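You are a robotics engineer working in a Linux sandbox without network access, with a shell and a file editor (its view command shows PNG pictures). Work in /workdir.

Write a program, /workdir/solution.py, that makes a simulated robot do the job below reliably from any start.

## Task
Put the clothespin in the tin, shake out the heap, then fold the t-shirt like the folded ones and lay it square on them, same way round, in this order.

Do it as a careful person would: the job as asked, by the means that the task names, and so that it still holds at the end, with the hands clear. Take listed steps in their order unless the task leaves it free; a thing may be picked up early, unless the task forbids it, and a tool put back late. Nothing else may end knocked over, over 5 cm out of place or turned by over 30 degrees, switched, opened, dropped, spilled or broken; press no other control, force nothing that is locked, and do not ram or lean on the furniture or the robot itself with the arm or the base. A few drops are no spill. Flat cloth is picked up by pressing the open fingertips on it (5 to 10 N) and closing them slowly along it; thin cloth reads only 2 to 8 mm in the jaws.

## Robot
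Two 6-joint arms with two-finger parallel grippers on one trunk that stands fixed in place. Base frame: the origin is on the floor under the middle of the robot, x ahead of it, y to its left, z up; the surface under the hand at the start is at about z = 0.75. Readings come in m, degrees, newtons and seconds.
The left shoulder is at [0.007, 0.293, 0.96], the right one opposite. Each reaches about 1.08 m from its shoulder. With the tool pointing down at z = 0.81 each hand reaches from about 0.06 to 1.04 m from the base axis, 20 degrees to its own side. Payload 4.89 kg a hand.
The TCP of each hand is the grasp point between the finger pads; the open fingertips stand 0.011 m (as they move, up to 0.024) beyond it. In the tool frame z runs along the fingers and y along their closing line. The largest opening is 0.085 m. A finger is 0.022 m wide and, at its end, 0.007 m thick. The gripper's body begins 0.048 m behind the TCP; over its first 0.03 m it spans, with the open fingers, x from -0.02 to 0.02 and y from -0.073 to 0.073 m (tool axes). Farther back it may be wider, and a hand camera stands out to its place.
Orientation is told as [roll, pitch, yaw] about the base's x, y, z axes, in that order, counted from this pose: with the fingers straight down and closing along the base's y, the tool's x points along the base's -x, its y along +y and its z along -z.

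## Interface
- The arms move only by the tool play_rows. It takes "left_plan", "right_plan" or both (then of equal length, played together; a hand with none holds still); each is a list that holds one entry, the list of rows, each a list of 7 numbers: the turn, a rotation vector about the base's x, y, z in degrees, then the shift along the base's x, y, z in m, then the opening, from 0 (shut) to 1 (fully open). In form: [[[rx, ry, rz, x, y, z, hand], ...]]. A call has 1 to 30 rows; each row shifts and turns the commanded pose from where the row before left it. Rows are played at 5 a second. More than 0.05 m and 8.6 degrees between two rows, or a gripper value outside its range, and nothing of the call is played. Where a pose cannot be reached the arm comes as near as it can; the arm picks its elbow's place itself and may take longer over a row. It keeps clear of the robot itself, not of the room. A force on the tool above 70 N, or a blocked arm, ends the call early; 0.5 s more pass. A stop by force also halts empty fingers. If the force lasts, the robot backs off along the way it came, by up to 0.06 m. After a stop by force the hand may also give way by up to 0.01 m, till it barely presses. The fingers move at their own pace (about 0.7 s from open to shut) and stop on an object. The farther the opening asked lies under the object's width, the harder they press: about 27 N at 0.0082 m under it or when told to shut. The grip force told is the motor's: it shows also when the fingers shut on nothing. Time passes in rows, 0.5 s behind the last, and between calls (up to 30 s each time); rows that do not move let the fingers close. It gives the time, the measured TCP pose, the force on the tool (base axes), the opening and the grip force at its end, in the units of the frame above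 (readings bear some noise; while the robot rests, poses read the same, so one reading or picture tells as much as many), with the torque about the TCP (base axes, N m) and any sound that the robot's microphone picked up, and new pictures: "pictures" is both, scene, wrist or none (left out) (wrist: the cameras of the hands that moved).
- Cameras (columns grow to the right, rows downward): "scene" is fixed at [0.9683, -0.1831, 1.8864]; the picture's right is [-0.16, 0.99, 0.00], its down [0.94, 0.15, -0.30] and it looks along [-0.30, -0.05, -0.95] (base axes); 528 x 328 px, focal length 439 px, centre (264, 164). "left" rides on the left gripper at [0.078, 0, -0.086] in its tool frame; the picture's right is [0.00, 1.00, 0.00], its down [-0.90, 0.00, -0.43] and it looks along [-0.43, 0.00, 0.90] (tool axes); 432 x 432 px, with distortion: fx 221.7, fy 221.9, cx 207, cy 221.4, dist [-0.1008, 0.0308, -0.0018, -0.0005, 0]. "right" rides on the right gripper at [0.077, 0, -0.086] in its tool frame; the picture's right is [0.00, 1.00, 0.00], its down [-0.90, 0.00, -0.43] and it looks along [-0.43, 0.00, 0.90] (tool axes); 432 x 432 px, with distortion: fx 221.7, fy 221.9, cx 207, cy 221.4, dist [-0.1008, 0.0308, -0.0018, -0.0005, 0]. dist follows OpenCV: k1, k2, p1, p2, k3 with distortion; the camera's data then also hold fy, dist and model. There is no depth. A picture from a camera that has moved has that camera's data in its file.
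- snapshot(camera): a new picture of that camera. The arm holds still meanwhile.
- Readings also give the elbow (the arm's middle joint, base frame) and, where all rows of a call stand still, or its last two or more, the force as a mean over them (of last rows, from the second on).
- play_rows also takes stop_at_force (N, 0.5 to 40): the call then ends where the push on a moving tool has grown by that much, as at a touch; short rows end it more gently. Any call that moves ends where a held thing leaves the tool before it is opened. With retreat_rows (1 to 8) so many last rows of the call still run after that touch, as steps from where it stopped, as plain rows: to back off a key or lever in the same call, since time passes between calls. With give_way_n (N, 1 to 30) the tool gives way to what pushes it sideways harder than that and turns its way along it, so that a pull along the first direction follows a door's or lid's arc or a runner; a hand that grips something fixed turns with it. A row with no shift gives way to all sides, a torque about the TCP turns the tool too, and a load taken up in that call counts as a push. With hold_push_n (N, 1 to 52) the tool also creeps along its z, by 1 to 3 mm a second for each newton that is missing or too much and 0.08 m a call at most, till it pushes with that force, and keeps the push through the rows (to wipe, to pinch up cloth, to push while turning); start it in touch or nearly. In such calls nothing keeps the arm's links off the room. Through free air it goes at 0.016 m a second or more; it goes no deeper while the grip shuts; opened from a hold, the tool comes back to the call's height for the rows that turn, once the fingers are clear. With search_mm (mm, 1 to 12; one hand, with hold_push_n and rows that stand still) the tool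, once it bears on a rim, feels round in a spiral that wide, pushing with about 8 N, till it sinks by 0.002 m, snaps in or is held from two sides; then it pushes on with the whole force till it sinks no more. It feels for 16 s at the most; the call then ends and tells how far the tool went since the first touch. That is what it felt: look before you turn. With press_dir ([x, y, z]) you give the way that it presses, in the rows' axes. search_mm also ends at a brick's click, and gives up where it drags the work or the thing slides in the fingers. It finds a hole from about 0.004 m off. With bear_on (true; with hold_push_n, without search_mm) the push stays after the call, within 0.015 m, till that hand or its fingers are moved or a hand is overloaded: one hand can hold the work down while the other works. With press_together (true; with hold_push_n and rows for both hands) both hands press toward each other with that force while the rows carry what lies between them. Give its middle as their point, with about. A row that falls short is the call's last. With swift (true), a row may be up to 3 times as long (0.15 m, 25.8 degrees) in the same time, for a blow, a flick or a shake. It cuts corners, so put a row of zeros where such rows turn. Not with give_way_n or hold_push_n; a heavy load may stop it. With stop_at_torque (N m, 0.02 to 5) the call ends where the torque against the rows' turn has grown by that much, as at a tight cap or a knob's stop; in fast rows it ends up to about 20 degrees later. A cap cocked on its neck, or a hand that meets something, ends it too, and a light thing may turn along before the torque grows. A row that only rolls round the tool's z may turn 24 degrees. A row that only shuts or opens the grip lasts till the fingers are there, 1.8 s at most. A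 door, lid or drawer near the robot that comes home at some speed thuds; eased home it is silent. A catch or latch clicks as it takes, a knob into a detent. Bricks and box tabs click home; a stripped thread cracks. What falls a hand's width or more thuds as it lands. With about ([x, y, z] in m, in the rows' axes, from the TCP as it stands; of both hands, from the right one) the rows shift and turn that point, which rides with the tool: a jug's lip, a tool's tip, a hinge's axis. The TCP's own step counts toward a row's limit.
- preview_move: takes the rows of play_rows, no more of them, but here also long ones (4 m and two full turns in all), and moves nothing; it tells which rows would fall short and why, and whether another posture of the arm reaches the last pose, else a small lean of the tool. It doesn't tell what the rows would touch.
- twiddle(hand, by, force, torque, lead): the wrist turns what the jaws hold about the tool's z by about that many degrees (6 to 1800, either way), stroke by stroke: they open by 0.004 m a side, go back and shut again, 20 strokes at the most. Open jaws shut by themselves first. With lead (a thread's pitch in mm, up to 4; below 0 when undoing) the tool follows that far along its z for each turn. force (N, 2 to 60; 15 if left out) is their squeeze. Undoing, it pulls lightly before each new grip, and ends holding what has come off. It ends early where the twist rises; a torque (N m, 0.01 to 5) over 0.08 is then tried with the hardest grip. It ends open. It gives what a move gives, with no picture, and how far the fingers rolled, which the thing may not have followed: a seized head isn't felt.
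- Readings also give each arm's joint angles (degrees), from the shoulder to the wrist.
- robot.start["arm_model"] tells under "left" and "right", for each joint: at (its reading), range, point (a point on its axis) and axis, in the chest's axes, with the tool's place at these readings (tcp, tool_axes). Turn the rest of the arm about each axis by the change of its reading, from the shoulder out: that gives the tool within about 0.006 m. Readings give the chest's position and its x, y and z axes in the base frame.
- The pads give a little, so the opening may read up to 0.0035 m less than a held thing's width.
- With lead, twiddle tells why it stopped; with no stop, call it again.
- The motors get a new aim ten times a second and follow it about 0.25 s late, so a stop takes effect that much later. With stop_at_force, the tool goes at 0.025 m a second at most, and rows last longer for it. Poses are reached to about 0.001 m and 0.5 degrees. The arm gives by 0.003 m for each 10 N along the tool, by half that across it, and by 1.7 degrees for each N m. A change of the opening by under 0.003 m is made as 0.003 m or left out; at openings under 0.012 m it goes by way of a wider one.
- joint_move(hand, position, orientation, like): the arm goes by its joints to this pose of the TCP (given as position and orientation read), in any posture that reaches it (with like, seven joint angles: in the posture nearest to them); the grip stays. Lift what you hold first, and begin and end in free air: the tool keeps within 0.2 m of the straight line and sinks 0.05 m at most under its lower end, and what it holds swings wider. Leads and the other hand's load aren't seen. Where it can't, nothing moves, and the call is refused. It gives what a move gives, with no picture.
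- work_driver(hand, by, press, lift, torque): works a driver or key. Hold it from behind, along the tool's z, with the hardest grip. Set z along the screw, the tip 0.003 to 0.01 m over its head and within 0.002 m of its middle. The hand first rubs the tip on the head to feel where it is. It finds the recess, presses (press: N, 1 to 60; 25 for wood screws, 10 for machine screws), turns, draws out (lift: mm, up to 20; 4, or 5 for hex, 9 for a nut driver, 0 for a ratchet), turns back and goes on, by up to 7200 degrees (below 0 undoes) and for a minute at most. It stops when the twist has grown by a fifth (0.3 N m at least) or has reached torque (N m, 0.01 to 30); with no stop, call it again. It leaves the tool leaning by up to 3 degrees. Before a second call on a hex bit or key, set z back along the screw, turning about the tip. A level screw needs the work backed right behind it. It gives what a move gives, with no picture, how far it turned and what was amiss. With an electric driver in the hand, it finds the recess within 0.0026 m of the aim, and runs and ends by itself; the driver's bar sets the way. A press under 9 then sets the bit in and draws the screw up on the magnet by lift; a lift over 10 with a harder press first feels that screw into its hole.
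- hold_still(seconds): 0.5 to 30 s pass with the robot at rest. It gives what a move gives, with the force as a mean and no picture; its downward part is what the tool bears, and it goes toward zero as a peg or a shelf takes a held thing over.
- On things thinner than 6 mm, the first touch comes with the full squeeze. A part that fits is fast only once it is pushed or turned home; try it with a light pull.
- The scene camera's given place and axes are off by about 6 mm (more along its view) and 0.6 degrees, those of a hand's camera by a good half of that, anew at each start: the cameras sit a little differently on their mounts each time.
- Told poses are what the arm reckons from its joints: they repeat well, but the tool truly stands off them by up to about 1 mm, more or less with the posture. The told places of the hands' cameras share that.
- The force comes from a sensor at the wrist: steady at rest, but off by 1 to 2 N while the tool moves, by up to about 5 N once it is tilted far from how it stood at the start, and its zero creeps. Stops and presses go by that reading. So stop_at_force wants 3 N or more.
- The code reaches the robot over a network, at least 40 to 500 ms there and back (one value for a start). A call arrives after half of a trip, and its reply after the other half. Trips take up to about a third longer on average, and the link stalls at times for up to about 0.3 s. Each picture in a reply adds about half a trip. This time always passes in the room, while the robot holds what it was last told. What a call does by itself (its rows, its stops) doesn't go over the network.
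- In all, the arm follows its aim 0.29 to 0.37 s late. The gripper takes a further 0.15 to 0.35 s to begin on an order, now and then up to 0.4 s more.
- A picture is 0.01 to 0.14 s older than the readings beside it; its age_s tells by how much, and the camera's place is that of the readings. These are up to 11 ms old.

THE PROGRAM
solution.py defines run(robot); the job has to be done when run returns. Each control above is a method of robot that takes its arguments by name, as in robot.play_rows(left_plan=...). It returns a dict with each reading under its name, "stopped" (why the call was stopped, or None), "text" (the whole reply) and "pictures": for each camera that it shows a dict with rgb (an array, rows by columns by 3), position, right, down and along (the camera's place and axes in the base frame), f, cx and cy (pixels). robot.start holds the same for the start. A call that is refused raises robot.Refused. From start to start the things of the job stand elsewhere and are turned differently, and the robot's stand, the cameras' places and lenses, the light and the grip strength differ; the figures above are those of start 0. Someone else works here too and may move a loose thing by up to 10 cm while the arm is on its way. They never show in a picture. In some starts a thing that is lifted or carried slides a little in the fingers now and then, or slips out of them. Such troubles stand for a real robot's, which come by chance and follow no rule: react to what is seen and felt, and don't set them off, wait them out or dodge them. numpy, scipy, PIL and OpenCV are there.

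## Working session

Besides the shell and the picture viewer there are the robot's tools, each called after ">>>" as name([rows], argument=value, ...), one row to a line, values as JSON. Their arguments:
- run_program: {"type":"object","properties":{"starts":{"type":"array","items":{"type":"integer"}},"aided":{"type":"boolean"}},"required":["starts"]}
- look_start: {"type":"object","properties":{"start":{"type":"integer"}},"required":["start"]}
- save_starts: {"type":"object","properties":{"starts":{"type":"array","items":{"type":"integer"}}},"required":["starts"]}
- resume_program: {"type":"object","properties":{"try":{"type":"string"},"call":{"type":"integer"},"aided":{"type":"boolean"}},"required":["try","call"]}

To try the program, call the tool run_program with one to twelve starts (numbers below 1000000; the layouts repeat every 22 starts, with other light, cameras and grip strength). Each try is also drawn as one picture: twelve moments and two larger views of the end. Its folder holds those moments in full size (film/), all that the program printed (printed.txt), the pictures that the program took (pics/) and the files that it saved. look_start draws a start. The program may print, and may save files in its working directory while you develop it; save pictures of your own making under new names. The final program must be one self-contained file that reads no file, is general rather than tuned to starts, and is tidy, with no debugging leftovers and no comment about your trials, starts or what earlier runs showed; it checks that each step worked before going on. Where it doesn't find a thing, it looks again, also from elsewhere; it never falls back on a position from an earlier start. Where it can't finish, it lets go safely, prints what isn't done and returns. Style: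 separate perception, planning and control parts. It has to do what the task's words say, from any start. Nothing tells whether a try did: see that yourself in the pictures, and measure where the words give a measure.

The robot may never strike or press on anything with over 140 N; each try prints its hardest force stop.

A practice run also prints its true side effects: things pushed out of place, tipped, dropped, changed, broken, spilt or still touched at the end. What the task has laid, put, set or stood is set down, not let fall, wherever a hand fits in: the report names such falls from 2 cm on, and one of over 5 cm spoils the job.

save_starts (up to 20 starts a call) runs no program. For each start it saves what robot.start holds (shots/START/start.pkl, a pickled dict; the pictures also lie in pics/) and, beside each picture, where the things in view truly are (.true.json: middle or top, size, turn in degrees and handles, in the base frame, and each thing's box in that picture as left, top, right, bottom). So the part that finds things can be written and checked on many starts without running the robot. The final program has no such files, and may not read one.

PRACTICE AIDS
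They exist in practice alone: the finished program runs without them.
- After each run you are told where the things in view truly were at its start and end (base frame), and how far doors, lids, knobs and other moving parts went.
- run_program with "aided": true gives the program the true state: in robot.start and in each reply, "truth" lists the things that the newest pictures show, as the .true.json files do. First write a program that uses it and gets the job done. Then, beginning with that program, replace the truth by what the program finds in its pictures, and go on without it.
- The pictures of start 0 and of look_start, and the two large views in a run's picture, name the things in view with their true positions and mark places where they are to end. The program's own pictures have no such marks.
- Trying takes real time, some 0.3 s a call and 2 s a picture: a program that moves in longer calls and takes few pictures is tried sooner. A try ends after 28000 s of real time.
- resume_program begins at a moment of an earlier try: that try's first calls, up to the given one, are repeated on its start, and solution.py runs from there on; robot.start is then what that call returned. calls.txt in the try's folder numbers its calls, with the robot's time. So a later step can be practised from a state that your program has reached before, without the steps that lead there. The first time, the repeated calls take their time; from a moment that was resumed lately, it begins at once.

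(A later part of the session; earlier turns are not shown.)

```bash
cd /workdir && cat work/sol.py | sed -n 420,800p
```

```text
    return poses if (abs(np.diff(Postures(hand, poses).roll)) < 180).all() else None


def nudged(hand, poses):
    """The poses eased into reach, or as they are if that cannot be done."""
    within = eased(hand, poses)
    return np.array(poses) if within is None else within


def straight(start, end, count):
    return start + (end - start) * np.linspace(0, 1, count + 1)[1:, None]


def plan_travel(now, goals):
    """Routes through free air to the goals: up, across and down, if need be one arm at a time."""
    def route(hand, end):
        start = now[hand]
        high = [moved(p, up=max(0, TABLE + CLEAR - p[2]), gap=end[GAP]) for p in (start, end)]
        if distance(start[:2], end[:2]) < 0.04:
            high = [start, end]
        high[0][GAP] = start[GAP]
        return np.vstack([high[0], straight(high[0], high[1], 8), end])

    routes = {hand: eased(hand, route(hand, goals[hand])) if hand in goals
              else np.tile(now[hand], (10, 1)) for hand in SIDE}
    if any(r is None for r in routes.values()):
        return None
    for first in (None, "left", "right"):
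        trial = routes if first is None else {
            hand: np.vstack([r, np.tile(r[-1], (10, 1))] if hand == first
                            else [np.tile(now[hand], (10, 1)), r]) for hand, r in routes.items()}
        if clearance(*(Postures(hand, trial[hand]) for hand in SIDE)) > 0.003:
            return {hand: trial[hand] for hand in goals}
    return None


def rest_pose(hand, clear_of=None):
    """A place to wait, out of the way of work at the given spot."""
    y = 0.4 if clear_of is None else max(0.3, SIDE[hand] * clear_of[1] + 0.55)
    return pose((0.52, SIDE[hand] * y), 0.3)


def plan_look(target, height, hands=SIDE):
    """A hand and a pose whose camera looks at the target from as nearly above as it reaches."""
    options = []
    for hand in hands:
        outward = toward(heading(target - arm_base(hand)))
        shifts = np.arange(-0.3, 0.45, 0.02)
        poses = np.array([pose(target - shift * outward, height, 0, outward * np.degrees(
            np.arctan2(shift, height)) - [7, 0]) for shift in shifts])
        poses[:, :3] += tool_frames(poses)[1].apply([0, 0, tip_lead(OPEN)] - CAMERA)
        cost = abs(shifts) + 0.1 * distance(target, arm_base(hand))
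        options += [(c, hand, p) for c, p, fits in zip(cost, poses, Postures(hand, poses).fits)
                    if fits]
    if not options:
        raise Trouble("no camera gets a view of the spot")
    return min(options, key=lambda option: option[0])[1:]


def strain(hand, spots):
    """How awkward the spots are for a hand: too far, too near, or by the other shoulder."""
    own, other = distance(spots, arm_base(hand)), distance(spots, arm_base(OTHER[hand]))
    return (np.maximum(own - 0.9, 0) / 0.1) ** 3 + (np.maximum(0.36 - own, 0) / 0.06) ** 3 + (
        np.maximum(0.3 - other, 0) / 0.06) ** 3


def choose_site(floorplan, half_outline, pairs, ahead):
    """Where to lay the hem: the outline on free table, and each pair of spots easy to reach."""
    outline = half_outline + [(s, -v) for s, v in reversed(half_outline)]
    sites = []
    for turn in range(-30, 31, 5):
        axes = Axes(floorplan.xy, ahead + turn)
        cost = floorplan.overlap(outline, axes.angle) / 0.0005 + (turn / 20) ** 2
        for first, second in pairs:
            cost = cost + np.minimum(*(
                np.max([strain(hand, axes.at(*spot)) for spot in first], 0)
                + np.max([strain(OTHER[hand], axes.at(*spot)) for spot in second], 0)
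                for hand in SIDE))
        best = np.unravel_index(cost.argmin(), cost.shape)
        sites.append((cost[best], Axes(floorplan.xy[best], axes.angle)))
    return [site for _, site in sorted(sites, key=lambda site: site[0])]


# A grip: the inner finger stands at the point, which lies `depth` inside the cloth's edge; the
# outer one starts beyond the edge, in the way of the heading, or turned from it by one of turns.
Grip = namedtuple("Grip", "point heading depth turns thickness", defaults=((0,), 0.0))
# A route: where the fingertips take the pinched cloth. Its yaws are headings of the grip, and
# `keeps` tells for each pose how much of the grip's turn is added to them.
Route = namedtuple("Route", "poses keeps")
Move = namedtuple("Move", "grip hover touch shut carry")

PINCH_LEANS = (0, 10, -10, 20, -20, 28, -28, 35, -35, 42, -42, 48, -48)


def pinch_options(hand, grip, route):
    """The ways in which a hand can pinch at the grip and follow the route, with their costs."""
    choices = sorted(((turn / 25) ** 2 + (lean / 25) ** 2 + 2 * (1 - slant), turn, lean, flip, slant)
                     for turn in grip.turns for lean in PINCH_LEANS for flip in (90, -90)
                     for slant in ((1, 0) if route.poses[:, LEAN].any() else (1,)))
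    gap = grip.depth + 0.016
    for cost, turn, lean, flip, slant in choices:
        outward = grip.heading + turn
        yaw = unwound(hand, grip.point, outward + flip)
        height = grip.thickness + 0.011 * abs(np.sin(np.radians(lean)))
        shut = pose(grip.point, height, yaw, lean * toward(outward + 90), 0)
        touch = moved(shut, toward(outward) * gap / 2, gap=gap)
        if not Postures(hand, np.array([touch, shut])).fits.all():
            continue
        carry = route.poses.copy()
        carry[:, YAW] += yaw - outward + turn * route.keeps
        carry[:, LEAN] *= slant
        carry[:, LEAN] += shut[LEAN] * np.maximum(1 - np.arange(1, len(carry) + 1) / 6, 0)[:, None]
        poses = eased(hand, [moved(touch, up=0.08), touch, shut, *carry])
        if poses is not None:
            cost += (distance(poses[3:, LEAN], carry[:, LEAN]).max() / 50) ** 2
            yield cost, Move(grip, poses[0], touch, shut, poses[3:]), Postures(hand, poses)


def plan_pinches(tasks, orders=None, count=8):
    """Shares out one or two (grip, route) tasks; yields (cost, {hand: move}), the best first."""
    def shared(order):
        bias = sum(0.3 * distance(task[0].point, arm_base(h)) for h, task in zip(order, tasks))
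        options = [list(itertools.islice(pinch_options(hand, *task), 50))
                   for hand, task in zip(order, tasks)]
        for choice in sorted(itertools.product(*options), key=lambda c: sum(o[0] for o in c)):
            costs, moves, postures = zip(*choice)
            if len(moves) == 1 or clearance(*postures) > 0.005:
                yield bias + sum(costs), dict(zip(order, moves))

    orders = orders or itertools.permutations(SIDE, len(tasks))
    return itertools.islice(heapq.merge(*map(shared, orders), key=lambda plan: plan[0]), count)


def fold_route(grip, crease, landing):
    """An arc that takes the grip over to its mirror image; the crease's s points to the grip."""
    radius, along = crease.local(grip.point)
    shares = np.linspace(0, 1, 7)[1:]
    poses = [pose(crease.at(radius * np.cos(np.pi * t), along),
                  0.004 + (landing - 0.004) * t + 0.75 * radius * np.sin(np.pi * t),
                  grip.heading, 30 * t * toward(crease.angle), 0) for t in shares]
    return Route(np.array(poses), 1 - 2 * shares)


def lay_route(grip, site, v, outward, profile, slack=0.0):
    """Up from the grip, then along the site through the profile's (s, height, lean)."""
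    yaw = grip.heading + wrap(outward - grip.heading)
    poses = [pose(site.at(s, v), height, yaw, lean * toward(site.angle), 0)
             for s, height, lean in profile]
    poses[0][:2] = site.at(profile[0][0], v - np.sign(v) * slack / 2)
    lift = pose(grip.point, 0.06, grip.heading, gap=0)
    rise = straight(lift, poses[0], 4)[:3]
    rise[:, 2] += (poses[0][2] - lift[2]) * np.array([0.2, 0.25, 0.2])
    return Route(np.vstack([lift, rise, poses]), np.r_[1, 0.75, 0.5, 0.25, np.zeros(len(poses))])


HANG = 4    # the pose of a lay route at which the cloth hangs free

# The shirt is laid out twice. Hung from the sleeves and drawn forward, it shows its hem;
# hung from the hem and drawn back, it lies flat. Outlines and spots are (s, v) from the hem.
SLEEVE_SPAN = 0.4
SLEEVE_PROFILE = [(0.0, 0.43, 0), (-0.1, 0.33, 0), (-0.09, 0.26, 0), (0.07, 0.07, 0),
                  (0.22, 0.02, 0)]
SLEEVE_OUTLINE = [(-0.08, 0.17), (0.1, 0.17), (0.16, 0.235), (0.24, 0.235)]
SLEEVE_SPOTS = [([(-0.1, 0.2), (0.22, 0.2)], [(-0.1, -0.2), (0.22, -0.2)])]
FLAT_OUTLINE = [(-0.005, 0.165), (0.23, 0.165), (0.29, 0.225), (0.34, 0.22), (0.42, 0.15)]
FLAT_SPOTS = [([(0.03, 0.145), (0.4, 0.145)], [(0.03, -0.145), (0.4, -0.145)]),
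              ([(0.03, 0.135)], [(0.31, 0.195), (0.31, -0.01)]),
              ([(0.03, -0.135)], [(0.31, -0.195), (0.31, 0.01)]),
              ([(0.37, 0.065), (-0.02, 0.065)], [(0.37, -0.065), (-0.02, -0.065)])]


def hem_profile(far):
    return [(0.3, 0.46, 0), (far, 0.42, 0), (0.33, 0.31, 0), (0.19, 0.17, 5), (0.1, 0.075, 15),
            (0.03, 0.014, 25)]


def corner_grip(points, corner, depth=0.036):
    outward = corner_heading(points, corner)
    return Grip(corner - depth * toward(outward), outward, depth, (0, 15, -15, 30, -30, 45, -45),
                0.002)


def plan_hang_by_ends(points, floorplan):
    """Both far ends of the cloth go up, and it is drawn out on the free part of the table."""
    grips = [corner_grip(points, end) for end in sorted(far_ends(points), key=lambda p: -p[1])]
    slack = max(0.02, SLEEVE_SPAN - 0.04 - distance(grips[0].point, grips[1].point))
    for site in choose_site(floorplan, SLEEVE_OUTLINE, SLEEVE_SPOTS, 0)[:5]:
        tasks = [(grip, lay_route(grip, site, side * SLEEVE_SPAN / 2, site.angle + side * 90,
                                  SLEEVE_PROFILE, slack)) for grip, side in zip(grips, (1, -1))]
        yield from plan_pinches(tasks, [("left", "right")], 5)


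def plan_tug(points, floorplan):
    """One hand pulls an end toward the free table, so that the other hand can get at it."""
    goal = choose_site(floorplan, SLEEVE_OUTLINE, SLEEVE_SPOTS, 0)[0].at(0.05)
    grip = corner_grip(points, min(far_ends(points), key=lambda end: distance(end, goal)))
    way = toward(heading(goal - grip.point))
    poses = [pose(grip.point + s * way, 0.02, grip.heading, gap=0) for s in (0.02, 0.1, 0.18)]
    return plan_pinches([(grip, Route(np.array(poses), np.ones(3)))])


def plan_hang_by_hem(hem, corners, face_up, floorplan):
    """The hem goes up by its corners, and the shirt is laid flat on its face."""
    grips = [Grip(corner + Axes(np.zeros(2), hem.angle).at(0.03, -side * 0.016), hem.angle + 180,
                  0.03, tuple(-side * turn for turn in (0, 15, 30, 45)))
             for corner, side in zip(corners, (1, -1))]
    half = distance(grips[0].point, grips[1].point) / 2
    sides = (-1, 1) if face_up else (1, -1)
    for ahead in (0, 180):
        order = [("left" if side * toward(ahead)[0] > 0 else "right") for side in sides]
        for site in choose_site(floorplan, FLAT_OUTLINE, FLAT_SPOTS, ahead)[:5]:
            for far in (0.47, 0.44, 0.41, 0.38):
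                outward = site.angle + (0 if face_up else 180)
                tasks = [(grip, lay_route(grip, site, side * half, outward, hem_profile(far), 0.02))
                         for grip, side in zip(grips, sides)]
                yield from plan_pinches(tasks, [order], 3)


def plan_side_fold(points, body, side, half_width):
    """What lies beyond the half width on this side of the body's axes is turned in."""
    crease = Axes(body.at(0, side * half_width), body.angle + side * 90)
    flap = points[crease.local(points)[0] > 0.012]
    corner, cuff = (outermost(flap, crease.angle + side * turn) for turn in (60, -15))
    inward, up = -toward(crease.angle), toward(body.angle)
    grips = [Grip(corner + 0.027 * inward + 0.022 * up, crease.angle, 0.027,
                  tuple(side * turn for turn in (0, 15, 30, 45, -15))),
             Grip(cuff + 0.029 * inward, crease.angle, 0.029, (0, 15, -15, 30, -30))]
    if distance(corner, cuff) < 0.1:
        grips = grips[1:]
    tasks = [(grip, fold_route(grip, crease, 0.016)) for grip in grips]
    yield from plan_pinches(tasks)
    yield from plan_pinches(tasks[:1])


def plan_cross_fold(points, strip, length):
    """The shoulders go over onto the hem, so that the chest lies on top at this length."""
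    axes = Axes(strip.centre, strip.angle)
    crease = Axes(axes.at(strip.length / 2 - length - 0.008), strip.angle)
    s, v = axes.local(points)
    tasks = []
    for side in (1, -1):
        across = side * (strip.width / 2 - 0.022)
        top = s[abs(v - across) < 0.006].max()
        grip = Grip(axes.at(top - 0.028, across), strip.angle, 0.028,
                    tuple(side * turn for turn in (0, 15, 30, 45)), 0.002)
        tasks.append((grip, fold_route(grip, crease, 0.022)))
    return plan_pinches(tasks, count=20)


def plan_stacking(packet, base, pile, top):
    """One hand takes the packet by its fold, lets it hang, and draws it out on the pile."""
    source, target = Axes(packet.centre, packet.angle), Axes(pile.centre, pile.angle)
    grip = Grip(source.at(0.04 - packet.length / 2), packet.angle + 180, 0.04, (0,), base + 0.002)
    end = 0.032 - packet.length / 2
    plans = []
    for turn in wrap(pile.angle - packet.angle) + np.array([0, 360, -360]):
        lift = [pose(grip.point + s * toward(packet.angle), base + height, grip.heading, gap=0)
                for s, height in ((0.015, 0.055), (0.065, 0.125), (0.1, 0.29 - base))]
        lay = [pose(target.at(end + s), top + height, grip.heading + turn,
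                    lean * toward(pile.angle), 0)
               for s, height, lean in ((0.21, 0.245, 0), (0.21, 0.195, 0), (0.135, 0.14, 10),
                                       (0.045, 0.06, 22), (0, 0.02, 32))]
        poses = np.vstack([lift, straight(lift[-1], lay[0], 8), lay[1:]])
        if abs(turn) < 270:
            plans.append(plan_pinches([(grip, Route(poses, np.zeros(len(poses))))]))
    return heapq.merge(*plans, key=lambda plan: plan[0])


def plan_peg(peg, tin):
    """A hand, its pose round the peg, and its pose with the peg lying along the tin."""
    options = []
    for hand, flip, lean in itertools.product(SIDE, (0, 180), (0, 10, -10, 20, -20, 30, -30)):
        yaw = unwound(hand, peg.centre, peg.angle + flip)
        turn = wrap(tin.angle - yaw, 180)
        for twist in (turn, turn - np.sign(turn) * 180):
            take = pose(peg.centre, 0.003 + 0.011 * abs(np.sin(np.radians(lean))), yaw,
                        lean * toward(yaw), 0.05)
            put = pose(tin.centre, take[2] - TABLE + 0.006, yaw + twist,
                       lean * toward(yaw + twist), 0)
            path = np.vstack([take, straight(moved(take, up=0.06), moved(put, up=0.06), 4), put])
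            postures = Postures(hand, path)
            if postures.fits.all() and (abs(np.diff(postures.roll)) < 180).all():
                cost = abs(lean) / 10 + abs(twist) / 90 + distance(tin.centre, arm_base(hand))
                options.append((cost + abs(yaw) / 200, hand, take, put))
    if not options:
        raise Trouble("no hand reaches both the clothespin and the tin")
    return min(options, key=lambda option: option[0])[1:]


# ------------------------------------------------------------------------------------- control

class Arms:
    """Plays routes on the robot and keeps track of where the hands were sent."""

    def __init__(self, robot):
        self.robot = robot
        self.reply = robot.start
        self.sent = {hand: self.measured(hand, self.opening(hand)) for hand in SIDE}

    def opening(self, hand):
        return min(self.reply[hand + "_opening"], OPEN)

    def force(self, hand):
        return np.array(self.reply[hand + "_force"])

    def measured(self, hand, gap):
        turn = Rotation.from_euler("xyz", self.reply[hand + "_orientation"], degrees=True)
        along = turn.apply([0, 0, -1])
        lean = toward(heading(along)) * np.degrees(np.arccos(np.clip(-along[2], -1, 1)))
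        level = Rotation.from_rotvec([-lean[1], lean[0], 0], degrees=True) * turn
        tip = self.reply[hand + "_position"] + along * tip_lead(gap)
        yaw = unwound(hand, tip[:2], heading(level.apply([1, 0, 0])))
        return np.r_[tip, yaw, lean, gap]

    def view(self, hand):
        picture = self.robot.snapshot(camera=hand)["pictures"][hand]
        return View(picture, self.opening(hand))

    def rows(self, routes, step, turn):
        """Each hand's poses from where it was sent, cut into steps, and the rows between them."""
        paths = {hand: [self.sent[hand]] for hand in routes}
        for stage in zip(*routes.values()):
            changes = [abs(end - paths[hand][-1]) for hand, end in zip(routes, stage)]
            angle = max(np.linalg.norm(change[3:6]) for change in changes)
            shift = max(np.linalg.norm(change[:3]) + 0.2 * change[GAP] for change in changes)
            count = max(1, int(np.ceil(max(angle / turn, (shift + 0.0004 * angle) / step))))
            for hand, end in zip(routes, stage):
                paths[hand].extend(straight(paths[hand][-1], end, count))
        rows = {}
        for hand, path in paths.items():
            path = np.array(path)
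            tcp, turns = tool_frames(path)
            rows[hand] = np.c_[(turns[1:] * turns[:-1].inv()).as_rotvec(degrees=True),
                               np.diff(tcp, axis=0), np.clip(path[1:, GAP] / OPEN, 0, 1)]
        return paths, rows

    def first_in_reach(self, plans):
        """The first plan that the robot's own preview finds nothing wrong with, or None."""
        for _, moves in plans:
            routes = {hand: [rest_pose(hand), move.hover, move.touch, move.shut, *move.carry]
                      for hand, move in moves.items()}
            for hand, route in list(routes.items()):
                away = rest_pose(OTHER[hand], route[-1])
                routes.setdefault(OTHER[hand], [rest_pose(OTHER[hand])] + [away] * len(route[1:]))
            rows = self.rows(routes, 1.0, 150)[1]
            text = self.robot.preview_move(**{hand + "_plan": [r[:30].tolist()]
                                              for hand, r in rows.items()})["text"]
            if "fall short" not in text:
                return moves
        return None

    def follow(self, routes, step=0.045, turn=8.0, **options):
        """Takes the hands through their poses together; tells whether they got to the end."""
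        paths, rows = self.rows(routes, step, turn)
        if step > 0.05:
            options["swift"] = True
        for first in range(0, max(map(len, rows.values())), 30):
            plans = {hand + "_plan": [r[first:first + 30].tolist()] for hand, r in rows.items()}
            self.reply = self.robot.play_rows(**plans, pictures="none", **options)
            arrived = not self.reply["stopped"]
            for hand, path in paths.items():
                aim = path[min(first + 30, len(path) - 1)]
                now = self.measured(hand, aim[GAP])
                arrived &= distance(now[:3], aim[:3]) < 0.015
                pressing = arrived and self.force(hand)[2] > 2.5
                self.sent[hand] = aim if pressing else now
            if not arrived:
                return False
        return True

    def travel(self, goals):
        """Takes empty hands through free air, by way of their rests if there is no other way."""
        rests = {hand: rest_pose(hand) for hand in SIDE}
        for legs in ([goals], [rests, goals]):
            for leg in legs:
                routes = plan_travel(self.sent, leg)
                if not routes or not self.follow(self.thinned(routes), 0.12, 22):
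                    break
            else:
                return
        raise Trouble("the hands cannot get there")
```

```bash
cd /workdir && cat work/sol.py | sed -n 800,1100p; cat work/harness.py; cat work/exp.py
```

```text
        raise Trouble("the hands cannot get there")

    def thinned(self, routes):
        """The routes without the poses that a swift row can skip."""
        last, keep = dict(self.sent), []
        count = len(next(iter(routes.values())))
        for index in range(count):
            ahead = [abs(route[min(index + 1, count - 1)] - last[hand])
                     for hand, route in routes.items()]
            if index % 10 in (0, 8, 9) or any(np.linalg.norm(change[:3]) > 0.1
                                              or np.linalg.norm(change[3:6]) > 20
                                              for change in ahead):
                if any(abs(route[index] - last[hand]).max() > 1e-3 for hand, route in routes.items()):
                    keep.append(index)
                    last = {hand: route[index] for hand, route in routes.items()}
        return {hand: route[keep or [-1]] for hand, route in routes.items()}

    def look(self, target, height, hands=SIDE):
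        hand, goal = plan_look(target, height, hands)
        self.travel({hand: goal, OTHER[hand]: rest_pose(OTHER[hand], target)})
        return self.view(hand)

    def holds(self, hand):
        return self.opening(hand) > 0.0012

    def pinch(self, moves):
        """Presses the open fingertips on the cloth and sweeps the outer one in."""
        goals = {hand: move.hover for hand, move in moves.items()}
        for hand, move in moves.items():
            goals.setdefault(OTHER[hand], rest_pose(OTHER[hand], move.carry[-1]))
        self.travel(goals)
        if not all(shows_edge(self.view(hand), move.grip) for hand, move in moves.items()):
            raise Trouble("the cloth is no longer where it was")
        empty = dict(moves)
        for attempt in range(3):
            inward = {hand: -0.004 * attempt * toward(move.grip.heading)
                      for hand, move in empty.items()}
            self.follow({hand: [moved(move.touch, inward[hand], up) for up in (0.015, 0.005, 0)]
                         for hand, move in empty.items()})
            routes = {}
            for hand, move in empty.items():
                up = np.clip((self.force(hand)[2] - 6.5 - 2 * attempt) * 0.00043, -0.003, 0.01)
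                routes[hand] = straight(moved(move.touch, inward[hand], up),
                                        moved(move.shut, inward[hand], up + 0.001), 3)
            self.follow(routes)
            empty = {hand: move for hand, move in empty.items() if not self.holds(hand)}
            if not empty:
                return
            self.follow({hand: [moved(move.shut, up=0.02), moved(move.touch, up=0.02)]
                         for hand, move in empty.items()})
        raise Trouble("the fingers do not get hold of the cloth")

    def carry(self, routes, step=0.04, **options):
        if not self.follow(routes, step, **options) or not all(map(self.holds, routes)):
            raise Trouble("the cloth slipped or the hands were held up")

    def pull_taut(self):
        """Parts the hands till the cloth between them pulls, then eases off; gives the span."""
        way = toward(heading(self.sent["left"] - self.sent["right"]))
        more = (0.52 - distance(self.sent["left"][:2], self.sent["right"][:2])) / 2
        self.follow({hand: [moved(self.sent[hand], SIDE[hand] * more * way)] for hand in SIDE},
                    stop_at_force=4)
        self.carry({hand: [moved(self.sent[hand], -SIDE[hand] * 0.01 * way)] for hand in SIDE})
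        return distance(self.sent["left"][:2], self.sent["right"][:2])

    def shake(self):
        self.carry({hand: [moved(self.sent[hand], up=up) for up in (-0.09, -0.09, 0, 0) * 2]
                    for hand in SIDE}, 0.14)

    def release(self, routes, gap=0.03):
        """Opens while drawing on along each route's last step, so that the pinch falls flat."""
        ways = {hand: toward(heading(route[-1] - route[-2])) for hand, route in routes.items()}
        stages = ((0.003, 0.002), (0.006, 0.003), (0.01, 0.004), (0.03, 0.035), (0.03, 0.08))
        self.follow({hand: nudged(hand, [moved(self.sent[hand], ways[hand] * s, up, gap)
                                         for s, up in stages]) for hand in routes})

    def let_go(self):
        """Sets down whatever the hands hold and lifts them clear."""
        full = [hand for hand in SIDE if self.sent[hand][GAP] == 0 and self.holds(hand)]
        if full:
            self.follow({hand: [moved(self.sent[hand], up=TABLE + 0.015 - self.sent[hand][2])]
                         for hand in full}, stop_at_force=6)
        self.follow({hand: [moved(self.sent[hand], up=0.003, gap=0.04)] * 2
                     + [moved(self.sent[hand], up=max(0, TABLE + CLEAR - self.sent[hand][2]),
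                              gap=0.04)] for hand in SIDE})


# ----------------------------------------------------------------------------------------- job

class Job:
    LOOKOUTS = [(0.6, 0.0), (0.6, -0.45), (0.6, 0.45), (0.4, -0.3), (0.4, 0.6), (0.85, -0.3),
                (0.85, 0.3), (0.4, 0.1)]

    def __init__(self, robot):
        self.arms = Arms(robot)
        self.views = [View(robot.start["pictures"][hand], self.arms.opening(hand))
                      for hand in SIDE if hand in robot.start["pictures"]]
        self.shirt_at = None

    def locate(self, name, finder, height, near=None):
        """Finds a thing and measures it from above; gives what was found and that view."""
        def middle(found):
            return found.centre if isinstance(found, Box) else found.mean(0)

        def sightings():
            if near is not None:
                yield near
            views = itertools.chain(self.views[:-5:-1], (self.look(np.array(spot), 0.55)
                                                         for spot in self.LOOKOUTS))
            for view in views:
                found = finder(view, np.add(view.picture["position"][:2], (0.1, 0)), 0.6)
                if found is not None:
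                    yield middle(found)

        for spot in sightings():
            for rise in (0, 0.1):
                view = self.look(spot, height + rise)
                found = finder(view, spot, 0.42)
                if found is not None and (rise or distance(middle(found), spot) < 0.08):
                    return found, view
                spot = spot if found is None else middle(found)
        raise Trouble(name + " is nowhere to be seen")

    def look(self, spot, height):
        self.views.append(self.arms.look(spot, height))
        return self.views[-1]

    def see_shirt(self, height=0.52, level=0.002):
        points, view = self.locate("the t-shirt", lambda *where: find_shirt(*where, level), height,
                                   self.shirt_at)
        self.shirt_at = points.mean(0)
        return points, view

    def attempt(self, step, tries):
        for left in reversed(range(tries)):
            try:
                return step()
            except (Trouble, self.arms.robot.Refused) as trouble:
                print("trouble:", trouble)
                self.arms.let_go()
                if not left:
                    raise

    def put_peg_in_tin(self):
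        arms = self.arms
        tin, view = self.locate("the tin", find_tin, 0.33)
        if shows_peg_in(view, tin):
            return
        peg, _ = self.locate("the clothespin", find_peg, 0.33)
        for _ in range(4):
            hand, take, put = plan_peg(peg, tin)
            arms.travel({hand: moved(take, up=0.09, gap=OPEN),
                         OTHER[hand]: rest_pose(OTHER[hand], peg.centre)})
            expected, peg = peg, find_peg(arms.view(hand), peg.centre, 0.2)
            if peg is None:
                peg, _ = self.locate("the clothespin", find_peg, 0.33, expected.centre)
            elif distance(peg.centre, expected.centre) < 0.015:
                break
        take[:2] = peg.centre
        arms.follow({hand: [moved(take, up=0.025)]})
        arms.follow({hand: [take]}, stop_at_force=8)
        arms.follow({hand: [moved(take, gap=0)]})
        if not 0.01 < arms.opening(hand) < 0.025:
            raise Trouble("the fingers missed the clothespin")
        over = moved(put, up=0.05)
        arms.carry({hand: [moved(take, up=0.055, gap=0), over]})
        arms.follow({hand: [moved(put, up=0.012)]})
        arms.follow({hand: [moved(put, up=-0.002)]}, stop_at_force=5)
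        arms.follow({hand: [moved(arms.sent[hand], gap=0.032)]})
        arms.follow({hand: [moved(put, up=0.08, gap=0.032)]})
        tin, view = self.locate("the tin", find_tin, 0.33, tin.centre)
        if not shows_peg_in(view, tin):
            raise Trouble("the clothespin is not in the tin")

    def survey(self):
        self.pile, _ = self.locate("the pile", find_pile, 0.38)
        points, _ = self.see_shirt(0.45)
        middle = (self.pile.centre + self.shirt_at) / 2 + (0.08, 0)
        self.floorplan = Floorplan(self.look(middle, 0.6), middle)

    def hang_and_lay(self, moves):
        arms = self.arms
        arms.pinch(moves)
        arms.carry({hand: move.carry[:HANG + 1] for hand, move in moves.items()})
        ends = [moves[hand].carry[-1, :2] for hand in SIDE]
        wider = (arms.pull_taut() - distance(*ends)) * toward(heading(ends[0] - ends[1]))
        arms.shake()
        routes = {hand: nudged(hand, moved(move.carry[HANG + 1:], SIDE[hand] * wider / 2))
                  for hand, move in moves.items()}
        arms.carry(routes, 0.048)
        arms.release(routes, 0.04)
        self.shirt_at = np.mean([route[[1, -1], :2] for route in routes.values()], (0, 1))

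    def shake_out(self):
        """Hangs, shakes and lays the shirt till it lies flat on its face; gives its axes."""
        for _ in range(10):
            points, view = self.see_shirt()
            found = find_hem(points)
            if found:
                hem, *corners = found
                face_up = shows_print(view, points)
                body = fit_box(points, hem.angle, (0.08, 0.52))
                area = len(points) * 0.003 ** 2
                print("body", body, "area", area, face_up)
                if not face_up and body.length > 1.17 * body.width and body.width > 0.29:
                    return Axes(body.centre, body.angle), points
                plans = plan_hang_by_hem(hem, corners, face_up, self.floorplan)
            else:
                plans = plan_hang_by_ends(points, self.floorplan)
            moves = self.arms.first_in_reach(plans)
            if moves:
                self.hang_and_lay(moves)
            else:
                self.move_cloth(plan_tug(points, self.floorplan))
        raise Trouble("the t-shirt does not come to lie flat")

    def move_cloth(self, plans, step=0.035, gap=0.03):
        moves = self.arms.first_in_reach(plans)
        if not moves:
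            raise Trouble("the hands do not reach the cloth")
        self.arms.pinch(moves)
        routes = {hand: move.carry for hand, move in moves.items()}
        self.arms.carry(routes, step)
        self.arms.release(routes, gap)

    def fold(self):
        body, points = self.shake_out()
        half_width = self.pile.width / 2 + 0.003
        for side in (1, -1):
            for _ in range(3):
                self.move_cloth(plan_side_fold(points, body, side, half_width))
                points, _ = self.see_shirt(level=0.008)
                if np.percentile(side * body.local(points)[1], 99.7) < half_width + 0.014:
                    break
            else:
                raise Trouble("a side does not stay folded")
        strip = fit_box(points, body.angle)
        print("strip", strip)
        self.move_cloth(plan_cross_fold(points, strip, self.pile.length + 0.005), gap=0.035)
        self.shirt_at = Axes(strip.centre, strip.angle).at(-0.12)
        points, _ = self.see_shirt(0.42, 0.015)
        packet = fit_box(points, strip.angle + 180)
        print("packet", packet)
        return packet

    def stack(self, packet):
        pile, _ = self.locate("the pile", find_pile, 0.38, self.pile.centre)
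        print("pile", pile)
        self.move_cloth(plan_stacking(packet, 0.0, pile, 0.042), 0.035, 0.045)
        self.shirt_at = pile.centre
        points, _ = self.see_shirt(0.42, 0.06)
        print("laid", fit_box(points, pile.angle))


def run(robot):
    job = Job(robot)
    job.attempt(job.put_peg_in_tin, 4)
    job.survey()
    job.stack(job.fold())
    job.arms.travel({hand: rest_pose(hand) for hand in SIDE})
import sys, time, os, traceback, builtins, re, shutil
import numpy as np
import sol
np.set_printoptions(suppress=True,precision=3,linewidth=200)
def log(*a):
    with open('log.txt','a') as f: builtins.print(*a,file=f)
def start_no():
    m=re.search(r'start(\d+)',os.getcwd()); return int(m.group(1)) if m else -1
class Proxy:
    def __init__(s,r): s._r=r; s._n=0; s.start=r.start; s.Refused=r.Refused; s._t0=time.time(); s.truth={}; s._seen={}
    def __getattr__(s,name):
        f=getattr(s._r,name)
        def call(**kw):
            t=time.time(); s._n+=1
            who='<'.join(fr.name for fr in traceback.extract_stack()[::-1][1:5] if fr.name not in('follow','<genexpr>','<lambda>','attempt','sightings'))
            try: r=f(**kw)
            except s.Refused as e: log('#%d REFUSED'%s._n,who,e); raise
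            if name=='play_rows':
                hs=[h for h in('left','right') if h+'_plan' in kw]
                log('#%d %.1f w%.0f n%d'%(s._n,r['t'],time.time()-t,len(kw[hs[0]+'_plan'][0])),who,*['%s %s %s F%s o%.4f'%(h[0].upper(),np.round(r[h+'_position'],3).tolist(),np.round(r[h+'_orientation']).astype(int).tolist(),r[h+'_force'],r[h+'_opening']) for h in hs],'STOP '+r['stopped'] if r['stopped'] else '')
                for l in r['text'].split('\n'):
                    if (':' not in l[:28] or 'reach' in l or l.startswith('sound')) and 'allow a turn' not in l and l.strip(): log('      >',l[:230])
            elif name=='preview_move': log('#%d preview w%.1f'%(s._n,time.time()-t),r['text'][:600].replace('\n',' | '))
            else: log('#%d'%s._n,name,kw,who)
            for x in r.get('truth') or []:
                k=x['name']
                if k=='folded t-shirt' and x['centre'][2]<0.77: continue
                s.truth[k]=x
                if k=='blue t-shirt': d=(x['own_corners'],'neck',x['neck'],'open',x['lies_open'],'top',x['top_z'],'box',x['corners'])
                elif k in('clothespin','tin','folded t-shirt'): d=(x['centre'],x['yaw'])
                else: continue
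                if s._seen.get(k)!=d: s._seen[k]=d; log('      T',k,*d)
            return r
        return call
def launch(robot,fn):
    shutil.copy('/workdir/work/sol.py','sol_copy.txt'); sol.print=lambda *a: log('  *',*a)
    p=Proxy(robot); log(time.ctime())
    try: fn(p)
    except Exception: log(traceback.format_exc())
    log('END',time.ctime(),'wall %.0f'%(time.time()-p._t0))
import sol, numpy as np, os, json, fcntl, cv2
from sol import *
def take():
    with open('/workdir/work/queue.txt','r+') as f:
        fcntl.flock(f,fcntl.LOCK_EX); L=f.read().strip().split('\n'); f.seek(0); f.truncate(); f.write('\n'.join(L[1:])+'\n')
    return L[0]
shots=[]
def snap(arms,cam):
    im=arms.robot.snapshot(camera=cam)['pictures'][cam]['rgb']; shots.append(cv2.resize(im[:,:,::-1],(432,432))); cv2.imwrite('shots.png',np.hstack(shots))
def watch(arms,target,z,frm):
    opts=[]
    for a in range(-60,61,10):
      for lean in(80,70,60,50):
        for d in(0.25,0.3,0.2,0.36):
          for yo in(0,180,90,-90):
            way=toward(frm+a); xy=target+d*way
            p=pose(xy,z-TABLE+d/np.tan(np.radians(lean)),unwound('left',xy,frm+a+yo),-way*lean,OPEN)
            opts.append((abs(a)/30+(80-lean)/20+abs(d-0.25)*10+abs(yo)/200,p))
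    for c,p in sorted(opts,key=lambda o:o[0]):
        if not Postures('left',p[None]).fits[0]: continue
        r=plan_travel(arms.sent,{'left':p})
        if r: arms.follow(arms.thinned(r),0.12,22); return
def transfer(arms,packet,pile,gv=0.0,head=0,depth=0.04,hang=0.245,side=True,end_lean=32,turn_sign=-1,top=0.042,**k):
    """gv: across offset of edge point; head: heading off the fold normal"""
    S,T=Axes(packet.centre,packet.angle),Axes(pile.centre,pile.angle)
    edge=np.array([-packet.length/2,gv]); out=toward(180+head); g=edge-depth*out
    grip=Grip(S.at(*g),packet.angle+180+head,depth,(0,),0.002)
    turn=wrap(pile.angle-packet.angle); 
    plans=[]
    for turn in turn+np.array([0,360,-360]):
        if abs(turn)>270: continue
        back=-toward(grip.heading); back2=-toward(grip.heading+turn); goal=T.at(*(g+0.008*out)); f=hang/0.245
        lift=[pose(grip.point+s*back*f,h*f,grip.heading,gap=0) for s,h in((0.015,0.055),(0.065,0.125),(0.1,0.29))]
        lay=[pose(goal+s*f*back2,top+(h*f if s else h),grip.heading+turn,l*back2*end_lean/32,0) for s,h,l in((0.21,0.245,0),(0.21,0.195,0),(0.135,0.14,10),(0.045,0.06,22),(0,0.02,32))]
        poses=np.vstack([lift,straight(lift[-1],lay[0],8),lay[1:]])
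        plans.append(plan_pinches([(grip,Route(poses,np.zeros(len(poses))))],[('right',)]))
    import heapq
    moves=arms.first_in_reach(heapq.merge(*plans,key=lambda p:p[0])); m=moves['right']
    arms.pinch(moves)
    arms.carry({'right':m.carry[:3]},0.035)
    watch(arms,m.carry[2,:2],0.92,75); snap(arms,'left')
    arms.carry({'right':m.carry[3:11]},0.035)
    watch(arms,np.array([0.62,-0.45]),0.92,100); snap(arms,'left')
    arms.carry({'right':m.carry[11:13]},0.035); snap(arms,'left')
    arms.carry({'right':m.carry[13:]},0.035); snap(arms,'left')
    arms.release({'right':m.carry},0.045)
def run(robot):
    line=take(); sol.print('variant',line); arms=Arms(robot)
    packet=Box(np.array([0.53,-0.14]),183.0,0.2165,0.1835); pile=Box(np.array([0.552,-0.514]),7.5,0.214,0.177)
    eval(line)
    v=arms.look(pile.centre,0.36,['right']); shots.append(v.picture['rgb'][:,:,::-1]); cv2.imwrite('shots.png',np.hstack(shots))
    p=find_shirt(v,pile.centre,0.4,0.06); sol.print('laid',fit_box(p,pile.angle),len(p)*9e-6)
def tr2(arms,packet,pile,lift,lay,depth=0.04,top=0.042,off=0.0,look=True,step=0.035,cut=-2):
    """lift/lay: (s,h,lean); s>0 toward the collar, from the grip point"""
    import heapq
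    S,T=Axes(packet.centre,packet.angle),Axes(pile.centre,pile.angle)
    grip=Grip(S.at(depth-packet.length/2),packet.angle+180,depth,(0,),0.002)
    plans=[]
    for turn in wrap(pile.angle-packet.angle)+np.array([0,360,-360]):
        if abs(turn)>270: continue
        a,b=toward(packet.angle),toward(pile.angle); goal=T.at(depth-0.008-packet.length/2+off)
        up=[pose(grip.point+s*a,h,grip.heading,l*a,0) for s,h,l in lift]
        dn=[pose(goal+s*b+sum(v)*toward(pile.angle+90),top+h,grip.heading+turn,l*b,0) for s,h,l,*v in lay]
        mid=straight(up[-1],dn[0],8)
        for p in mid: p[LEAN]=np.hypot(*up[-1][LEAN])*toward(p[YAW]+180)
        poses=np.vstack([up,mid[:-1],dn])
        plans.append(plan_pinches([(grip,Route(poses,np.zeros(len(poses))))],[('right',)]))
    moves=arms.first_in_reach(heapq.merge(*plans,key=lambda p:p[0])); m=moves['right']; n=len(lift)
    sol.print(np.hypot(*m.carry[:,LEAN].T).round())
    arms.pinch(moves)
    arms.carry({'right':m.carry[:n]},step)
    arms.carry({'right':m.carry[n:n+8]},step)
    if look: watch(arms,np.array([0.62,-0.45]),0.92,100); snap(arms,'left')
    arms.carry({'right':m.carry[n+8:cut]},step); look and snap(arms,'left')
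    arms.carry({'right':m.carry[cut:]},step); look and snap(arms,'left')
    arms.release({'right':m.carry},0.045)
def top(arms,at):
    v=arms.look(at,0.36,['right']); shots.append(v.picture['rgb'][:,:,::-1]); cv2.imwrite('shots.png',np.hstack(shots))
    p=find_shirt(v,at,0.4,0.015); return p
def twist(arms,packet,force=10,by=-180,gap=0.08):
    y0=packet.angle-90
    p=pose(packet.centre,0.0,y0,gap=gap)
    arms.travel({'right':moved(p,up=0.06),'left':rest_pose('left')})
    arms.follow({'right':[moved(p,up=0.02)]}); arms.follow({'right':[moved(p,up=-0.01)]},stop_at_force=force)
    q=arms.sent['right'].copy(); q[YAW]+=by
    arms.follow({'right':[q]},turn=8); arms.follow({'right':[moved(q,up=0.08)]})
    b=fit_box(top(arms,packet.centre),packet.angle+by); sol.print('twisted',b); return b
def drag(arms,packet,pile,h=0.085,lean=30,depth=0.035,along=0.0,step=0.035):
    S=Axes(packet.centre,packet.angle); sg=1 if toward(packet.angle+90)[1]<0 else -1
    grip=Grip(S.at(along,sg*(packet.width/2-depth)),packet.angle+sg*90,depth,(0,),0.002)
    T=Axes(pile.centre,pile.angle); goal=T.at(along*np.sign(toward(packet.angle)[0]),-(packet.width/2-depth+0.008)); yaw=grip.heading+wrap(pile.angle-90-grip.heading)
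    b=toward(pile.angle+90)
    poses=[pose(grip.point+0.01*toward(grip.heading),0.04,grip.heading,-lean/2*toward(grip.heading),0)]+[pose(goal+s*b,z,yaw,lean*b,0) for s,z in((0.24,h),(0.15,h),(0.1,h),(0.04,0.042+0.035),(0,0.042+0.022))]
    moves=arms.first_in_reach(plan_pinches([(grip,Route(np.array(poses),np.zeros(6)))],[('right',)])); m=moves['right']
    arms.pinch(moves)
    for a,c in((0,2),(2,3),(3,4),(4,6)):
        arms.carry({'right':m.carry[a:c]},step)
        if a==0: watch(arms,np.array([0.52,-0.3]),0.84,40)
        snap(arms,'left')
    arms.release({'right':m.carry},0.045)
def uturn(arms,packet,pile,h=0.095,lean=10,depth=0.04,ell=0.13,low=0.03,second=90,step=0.03,tw=False):
    S=Axes(packet.centre,packet.angle); T=Axes(pile.centre,pile.angle); a=packet.length/2-depth
    grip=Grip(S.at(-a),packet.angle+180,depth,(0,),0.002); a+=0.008
    h0=wrap(grip.heading); grip=grip._replace(heading=h0)
    def P(axle,hd,z,l=lean): return pose(axle+ell*toward(hd),z,hd,-l*toward(hd),0)
    A0=S.at(ell-a); hend=pile.angle-180; hmid=pile.angle-90
    A1=T.at(ell-a) if second else T.at(0,ell-a)
    hd=heading(A1-A0); hd=hmid+wrap(hd-hmid)
    poses=[P(A0,x,low) for x in np.linspace(h0,hd,5)]
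    way=toward(hd); edge=distance(A0,A1)
    d=(T.local(A0+ell*way)[1]-0.09)     # room before the pile
    poses+=[P(A0+way*max(0,d-0.09),hd,h),P(A0+way*(d+0.03),hd,h),P(A0+way*(d+0.1),hd,0.042+low+0.01),P(A1,hd,0.042+low)]
    n=len(poses)
    if second: poses+=[P(A1,x,0.042+low) for x in np.linspace(hd,hend,5)[1:]]
    poses.append(moved(poses[-1],0.006*toward(poses[-1][YAW]),0.02-low)); poses[-1][LEAN]=-30*toward(poses[-1][YAW])
    moves=arms.first_in_reach(plan_pinches([(grip,Route(np.array(poses),np.zeros(len(poses))))],[('right',)])); m=moves['right']
    arms.pinch(moves)
    arms.carry({'right':m.carry[:6]},step); watch(arms,np.array([0.55,-0.38]),0.83,30); snap(arms,'left')
    arms.carry({'right':m.carry[6:7]},step); snap(arms,'left')
    arms.carry({'right':m.carry[7:n]},step); snap(arms,'left')
    arms.carry({'right':m.carry[n:]},step)
    arms.release({'right':m.carry},0.045)
    if tw:
        v=arms.look(pile.centre,0.36,['right']); shots.append(v.picture['rgb'][:,:,::-1])
        b=fit_box(find_shirt(v,pile.centre,0.4,0.06),pile.angle+90); sol.print('across',b)
        p=pose(b.centre,0.042,b.angle+90,gap=0.08); p[YAW]=wrap(p[YAW],180)
        arms.travel({'right':moved(p,up=0.06)})
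        arms.follow({'right':[moved(p,up=0.02)]}); arms.follow({'right':[moved(p,up=-0.01)]},stop_at_force=10)
        q=arms.sent['right'].copy(); q[YAW]+=1.05*wrap(pile.angle-b.angle); q[:2]=pile.centre
        arms.follow({'right':[q]}); arms.follow({'right':[moved(q,up=0.08)]})
def twist2(arms,packet,pile,force=10,gap=0.08,across=0):
    by=wrap(pile.angle-packet.angle)*1.04; T=Axes(pile.centre,pile.angle)
    p=pose(packet.centre,0.0,wrap(packet.angle+90+across,180),gap=gap)
    if abs(p[YAW]+by)>120: p[YAW]-=180*np.sign(p[YAW]+by)
    arms.travel({'right':moved(p,up=0.06),'left':rest_pose('left')})
    arms.follow({'right':[moved(p,up=0.012),moved(p,up=0.001)]})
    p=moved(p,up=0.001+(arms.force('right')[2]-force)*0.00043)
    q=p.copy(); q[YAW]+=by; q[:2]=T.at(0,T.local(packet.centre)[1])
    arms.follow({'right':[p,q]},turn=8); arms.follow({'right':[moved(q,up=0.08)]})
    b=fit_box(top(arms,q[:2]),pile.angle); sol.print('twisted',b); return b
def sideturn(arms,packet,pile,h=0.11,lean=-10,depth=0.042,along=-0.005,ell=0.14,low=0.022,step=0.03):
    S=Axes(packet.centre,packet.angle); T=Axes(pile.centre,pile.angle); a=packet.width/2-depth
    grip=Grip(S.at(along,-a),wrap(packet.angle-90),depth,(0,),0.002); a+=0.008; h0=grip.heading; h1=pile.angle-90
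    def P(axle,hd,z,l=lean): return pose(axle+ell*toward(hd),z,hd,-l*toward(hd),0)
    A0=S.at(along,ell-a); v=max(T.local(A0)[1],0.09+0.14+ell); A1=T.at(along,v)
    poses=[P(A0+(A1-A0)*t,h0+(h1-h0)*t,low,0) for t in np.linspace(0,1,9)]
    poses+=[pose(T.at(along,s-a),z,h1,-lean*toward(h1),0) for s,z in((0.22,h),(0.15,h),(0.09,h),(0.035,0.042+0.04),(0,0.042+0.022))]
    m=arms.first_in_reach(plan_pinches([(grip,Route(np.array(poses),np.zeros(len(poses))))],[('right',)]))['right']
    arms.pinch({'right':m})
    arms.carry({'right':m.carry[:5]},step); watch(arms,np.array([0.52,-0.25]),0.84,40); snap(arms,'left')
    for a,c in((5,9),(9,11),(11,14)):
        arms.carry({'right':m.carry[a:c]},step); snap(arms,'left')
    arms.release({'right':m.carry},0.045)
```

```bash
cd /workdir; cat work/plantest.py; cat work/layouts.py | head -40; ls runs | tail -30; cat work/sh.py work/top.py
```

```text
import sys; sys.path.insert(0,'/workdir/work')
import sol, pickle, numpy as np, time, cv2
from layouts import *
from clutter import things
from sol import *
np.set_printoptions(suppress=True,precision=2,linewidth=200)
def poly_points(P):
    lo=P.min(0)-0.01; n=((P.max(0)+0.01-lo)/0.003).astype(int)
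    m=cv2.fillPoly(np.zeros(n,np.uint8),[np.round((P-lo)/0.003)[:,::-1].astype(np.int32)],1)
    return np.argwhere(m)*0.003+lo
fixed={}
for s in range(22):
    e=np.array(edges(truth(s)))
    for (n,_),o in things(s).items():
        if n not in('blue t-shirt','folded t-shirt','tin','peg tin','clothespin'): fixed[(n,tuple(np.round((o-e).mean(0),2)))]=o-e
def rect(t):
    a=Axes(np.array(t.get('centre',t.get('top'))[:2]),t['yaw']); l,w=t['size'][0]/2+0.003,t['size'][1]/2+0.003
    return np.array([a.at(l,w),a.at(l,-w),a.at(-l,-w),a.at(-l,w)])
def floorplan(s):
    th=truth(s); e=np.array(edges(th)); f=Floorplan.__new__(Floorplan); c=e+[0.22,-0.5]
    t=np.arange(-0.65,0.65,0.004); xy=np.stack(np.meshgrid(c[0]+t,c[1]+t,indexing='ij'),-1)
    free=((xy[...,0]>e[0])&(xy[...,1]<e[1])&(xy[...,0]<e[0]+0.6)&(xy[...,1]>e[1]-1.25)).astype(np.uint8)
    th['folded t-shirt'].setdefault('size',[0.189,0.229])
    for o in [o+e for o in fixed.values()]+[rect(th['folded t-shirt']),rect(th['peg tin'])]:
        cv2.fillPoly(free,[np.round((o-xy[0,0])/0.004)[:,::-1].astype(np.int32)],0)
    room=cv2.distanceTransform(free,cv2.DIST_L2,5)*0.004
    f.xy,f.step=xy[::2,::2],0.008; f.crowding=(np.clip(1-room/0.035,0,1)**2)[::2,::2]; return f,th,e
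v=View(pickle.load(open('/workdir/shots/8/start.pkl','rb'))['pictures']['left'],0.085); heap8=find_shirt(v,[0.5,0.25],0.3)
def heap(th):
    def ax(t): A,B=np.array(t['own_corners'])[2:,:2]; return Axes(B,heading(A-B))
    s,w=ax(truth(8)['blue t-shirt']).local(heap8); return ax(th['blue t-shirt']).at(s[:,None],w[:,None])
def shape(site,half,other=None):
    return poly_points(np.array([site.at(s,v) for s,v in half]+[site.at(s,-v) for s,v in (other or half)[::-1]]))
FLAT=[(0,0.16),(0.25,0.16),(0.245,0.185),(0.3,0.222),(0.37,0.16),(0.4,0.06)]; STRIP=[(0,0.091),(0.39,0.091),(0.4,0.06)]
def show(name,m):
    if not m: return name+':FAIL'
    return name+':'+'/'.join('%s%+.0f,l%.0f'%(h[0],wrap(heading(x.touch-x.shut)-x.grip.heading),np.hypot(*x.shut[4:6]))+',e%.0f'%np.hypot(*x.carry[-1,4:6]) for h,x in m.items())
if __name__=='__main__':
  for s in map(int,sys.argv[1:]) if len(sys.argv)>1 else range(22):
    t0=time.time(); f,th,e=floorplan(s); out=[]
    pts=heap(th); p=plan_hang_by_ends(pts,f)
    if not p:
        m=plan_tug(pts,f); out.append(show('tug',m)); site=choose_site(f,SLEEVE_OUTLINE,SLEEVE_SPOTS,0)[0]
    else: site=p[0]; out.append(show('L1',p[1]))
    out.append('%s%+.0f'%(site.origin-e,site.angle))
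    hem,*cs=find_hem(shape(site,[(0,0.16),(0.15,0.16),(0.22,0.22),(0.24,0.16)]))
    p=plan_hang_by_hem(hem,cs,False,f)
    if p: site=p[0]; out.append(show('L2',p[1])+' far%.2f'%site.local(p[1]['left'].carry[5,:2])[0])
    else: out.append('L2:FAIL'); site=choose_site(f,FLAT_OUTLINE,FLAT_SPOTS,0)[0]
    out.append('%s%+.0f'%(site.origin-e,site.angle))
    for side in(1,-1): out.append(show('S%d'%side,plan_side_fold(shape(site,FLAT),site,side,0.091)))
    pts=shape(site,STRIP); out.append(show('X',plan_cross_fold(pts,fit_box(pts,site.angle),0.218)))
    T=th['folded t-shirt']; pile=Box(np.array(T['centre'][:2]),T['yaw']+90,0.213,0.177)
    out.append(show('T',plan_stacking(Box(site.at(0.06),site.angle+180,0.218,0.185),0,pile,0.042)))
    P=th['clothespin'];N=th['peg tin']
    h,a,b=plan_peg(Box(np.array(P['centre'][:2]),P['yaw'],0,0),Box(np.array(N['top'][:2]),N['yaw'],0,0)); out.append('peg:%s,l%.0f'%(h[0],np.hypot(*a[4:6])))
    print(s,*out,'%.0fs'%(time.time()-t0),flush=True)
import json,numpy as np
def truth(s):
    th={}
    for st in (s,s+22,s+44):
      for c in ['left','right','scene']:
        try: t=json.load(open(f'/workdir/shots/{st}/pics/000_{c}.true.json'))['things']
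        except FileNotFoundError: continue
        for x in t:
            k=x['name']
            if k=='folded t-shirt' and x['centre'][2]<0.77: k='low'
            th.setdefault(k,x)
    if s==3: th.setdefault('folded t-shirt',dict(centre=[0.35,-0.34,0.78],yaw=-88))
    th['s']=s
    return th
def edges(th):
    if 'sponge' in th: c=th['sponge']['centre']; return c[0]-0.33,c[1]+0.055
    c=th['blue t-shirt']['centre']; return round((c[0]-0.125-0.04)/0.05)*0.05+0.04, round((c[1]+0.13)/0.05)*0.05+0.005
007_start8
008_start8
009_start8
011_start8
012_start2
012_start3
012_start4
013_start113
013_start118
013_start121
014_start113
014_start118
014_start121
015_start118
016_start118
017_start118
018_start118
019_start118
020_start118
021_start118
022_start118
023_start118
024_start118
025_start118
026_start118
027_start118
028_start118
029_start118
030_start118
031_start118
import cv2,numpy as np,sys,glob
ims=[]
for d in sys.argv[1:]:
    d=glob.glob('/workdir/runs/'+d+'*')[0]; print(d,''.join(l[:200] for l in open(d+'/log.txt') if l[0]!='#' and not l.startswith('      T') and not l.startswith('Fri') and not l.startswith('Sat')),[l for l in open(d+'/log.txt') if 'T blue' in l][-1:])
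    try: im=cv2.imread(d+'/shots.png'); ims.append(np.hstack([im[:300,k*432+66:k*432+396] for k in range(im.shape[1]//432)]))
    except Exception: pass
w=max(i.shape[1] for i in ims); cv2.imwrite('/workdir/work/o.png',np.vstack([np.pad(i,((0,0),(0,w-i.shape[1]),(0,0))) for i in ims]))
"top.py out cx cy half res png..."
import sys; sys.path.insert(0,'/workdir/work')
from geo import *; from montage import montage
def blue_centre(p):
    im=ortho(p,[0.65,0],0.5,0.005,0.755,0.9).astype(float)
    m=((im[...,2]>im[...,0]*1.25)&(im[...,1]>im[...,0]*1.2)&(im[...,2]<im[...,1]*1.18)&(im[...,2]>50)).astype(np.uint8)
    n,l,st,c=cv2.connectedComponentsWithStats(m)
    if n<2: return [0.65,0]
    k=1+np.argmax(st[1:,4]); x,y,w,h=st[k,:4]
    return [1.15-(y+h/2)*0.005,0.9-(x+w/2)*0.005]
if __name__=='__main__':
    cols=int(sys.argv[1]); half=float(sys.argv[2]); res=float(sys.argv[3])
    ims=[];lab=[]
    for f in sys.argv[4:]:
        p=load_pic(f); c=np.round(blue_centre(p),2)
        im=ortho(p,c,half,res,0.755)[:,:,::-1].copy()
        for k in np.arange(-1,1.5,0.1):
            r=int((c[0]+half-k)/res); q=int((c[1]+half-k)/res)
            if 0<r<len(im): cv2.line(im,(0,r),(8,r),(0,0,255)); cv2.putText(im,'%.1f'%k,(8,r+4),0,0.35,(0,0,255))
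            if 0<q<len(im): cv2.line(im,(q,len(im)-8),(q,len(im)),(0,0,255)); cv2.putText(im,'%.1f'%k,(q-10,len(im)-10),0,0.35,(0,0,255))
        ims.append(im); lab.append(f.split('/')[-3][4:]+' '+f.split('/')[-1][:-4])
    cv2.imwrite('/workdir/work/o.png',montage(ims,cols,1,lab))
```

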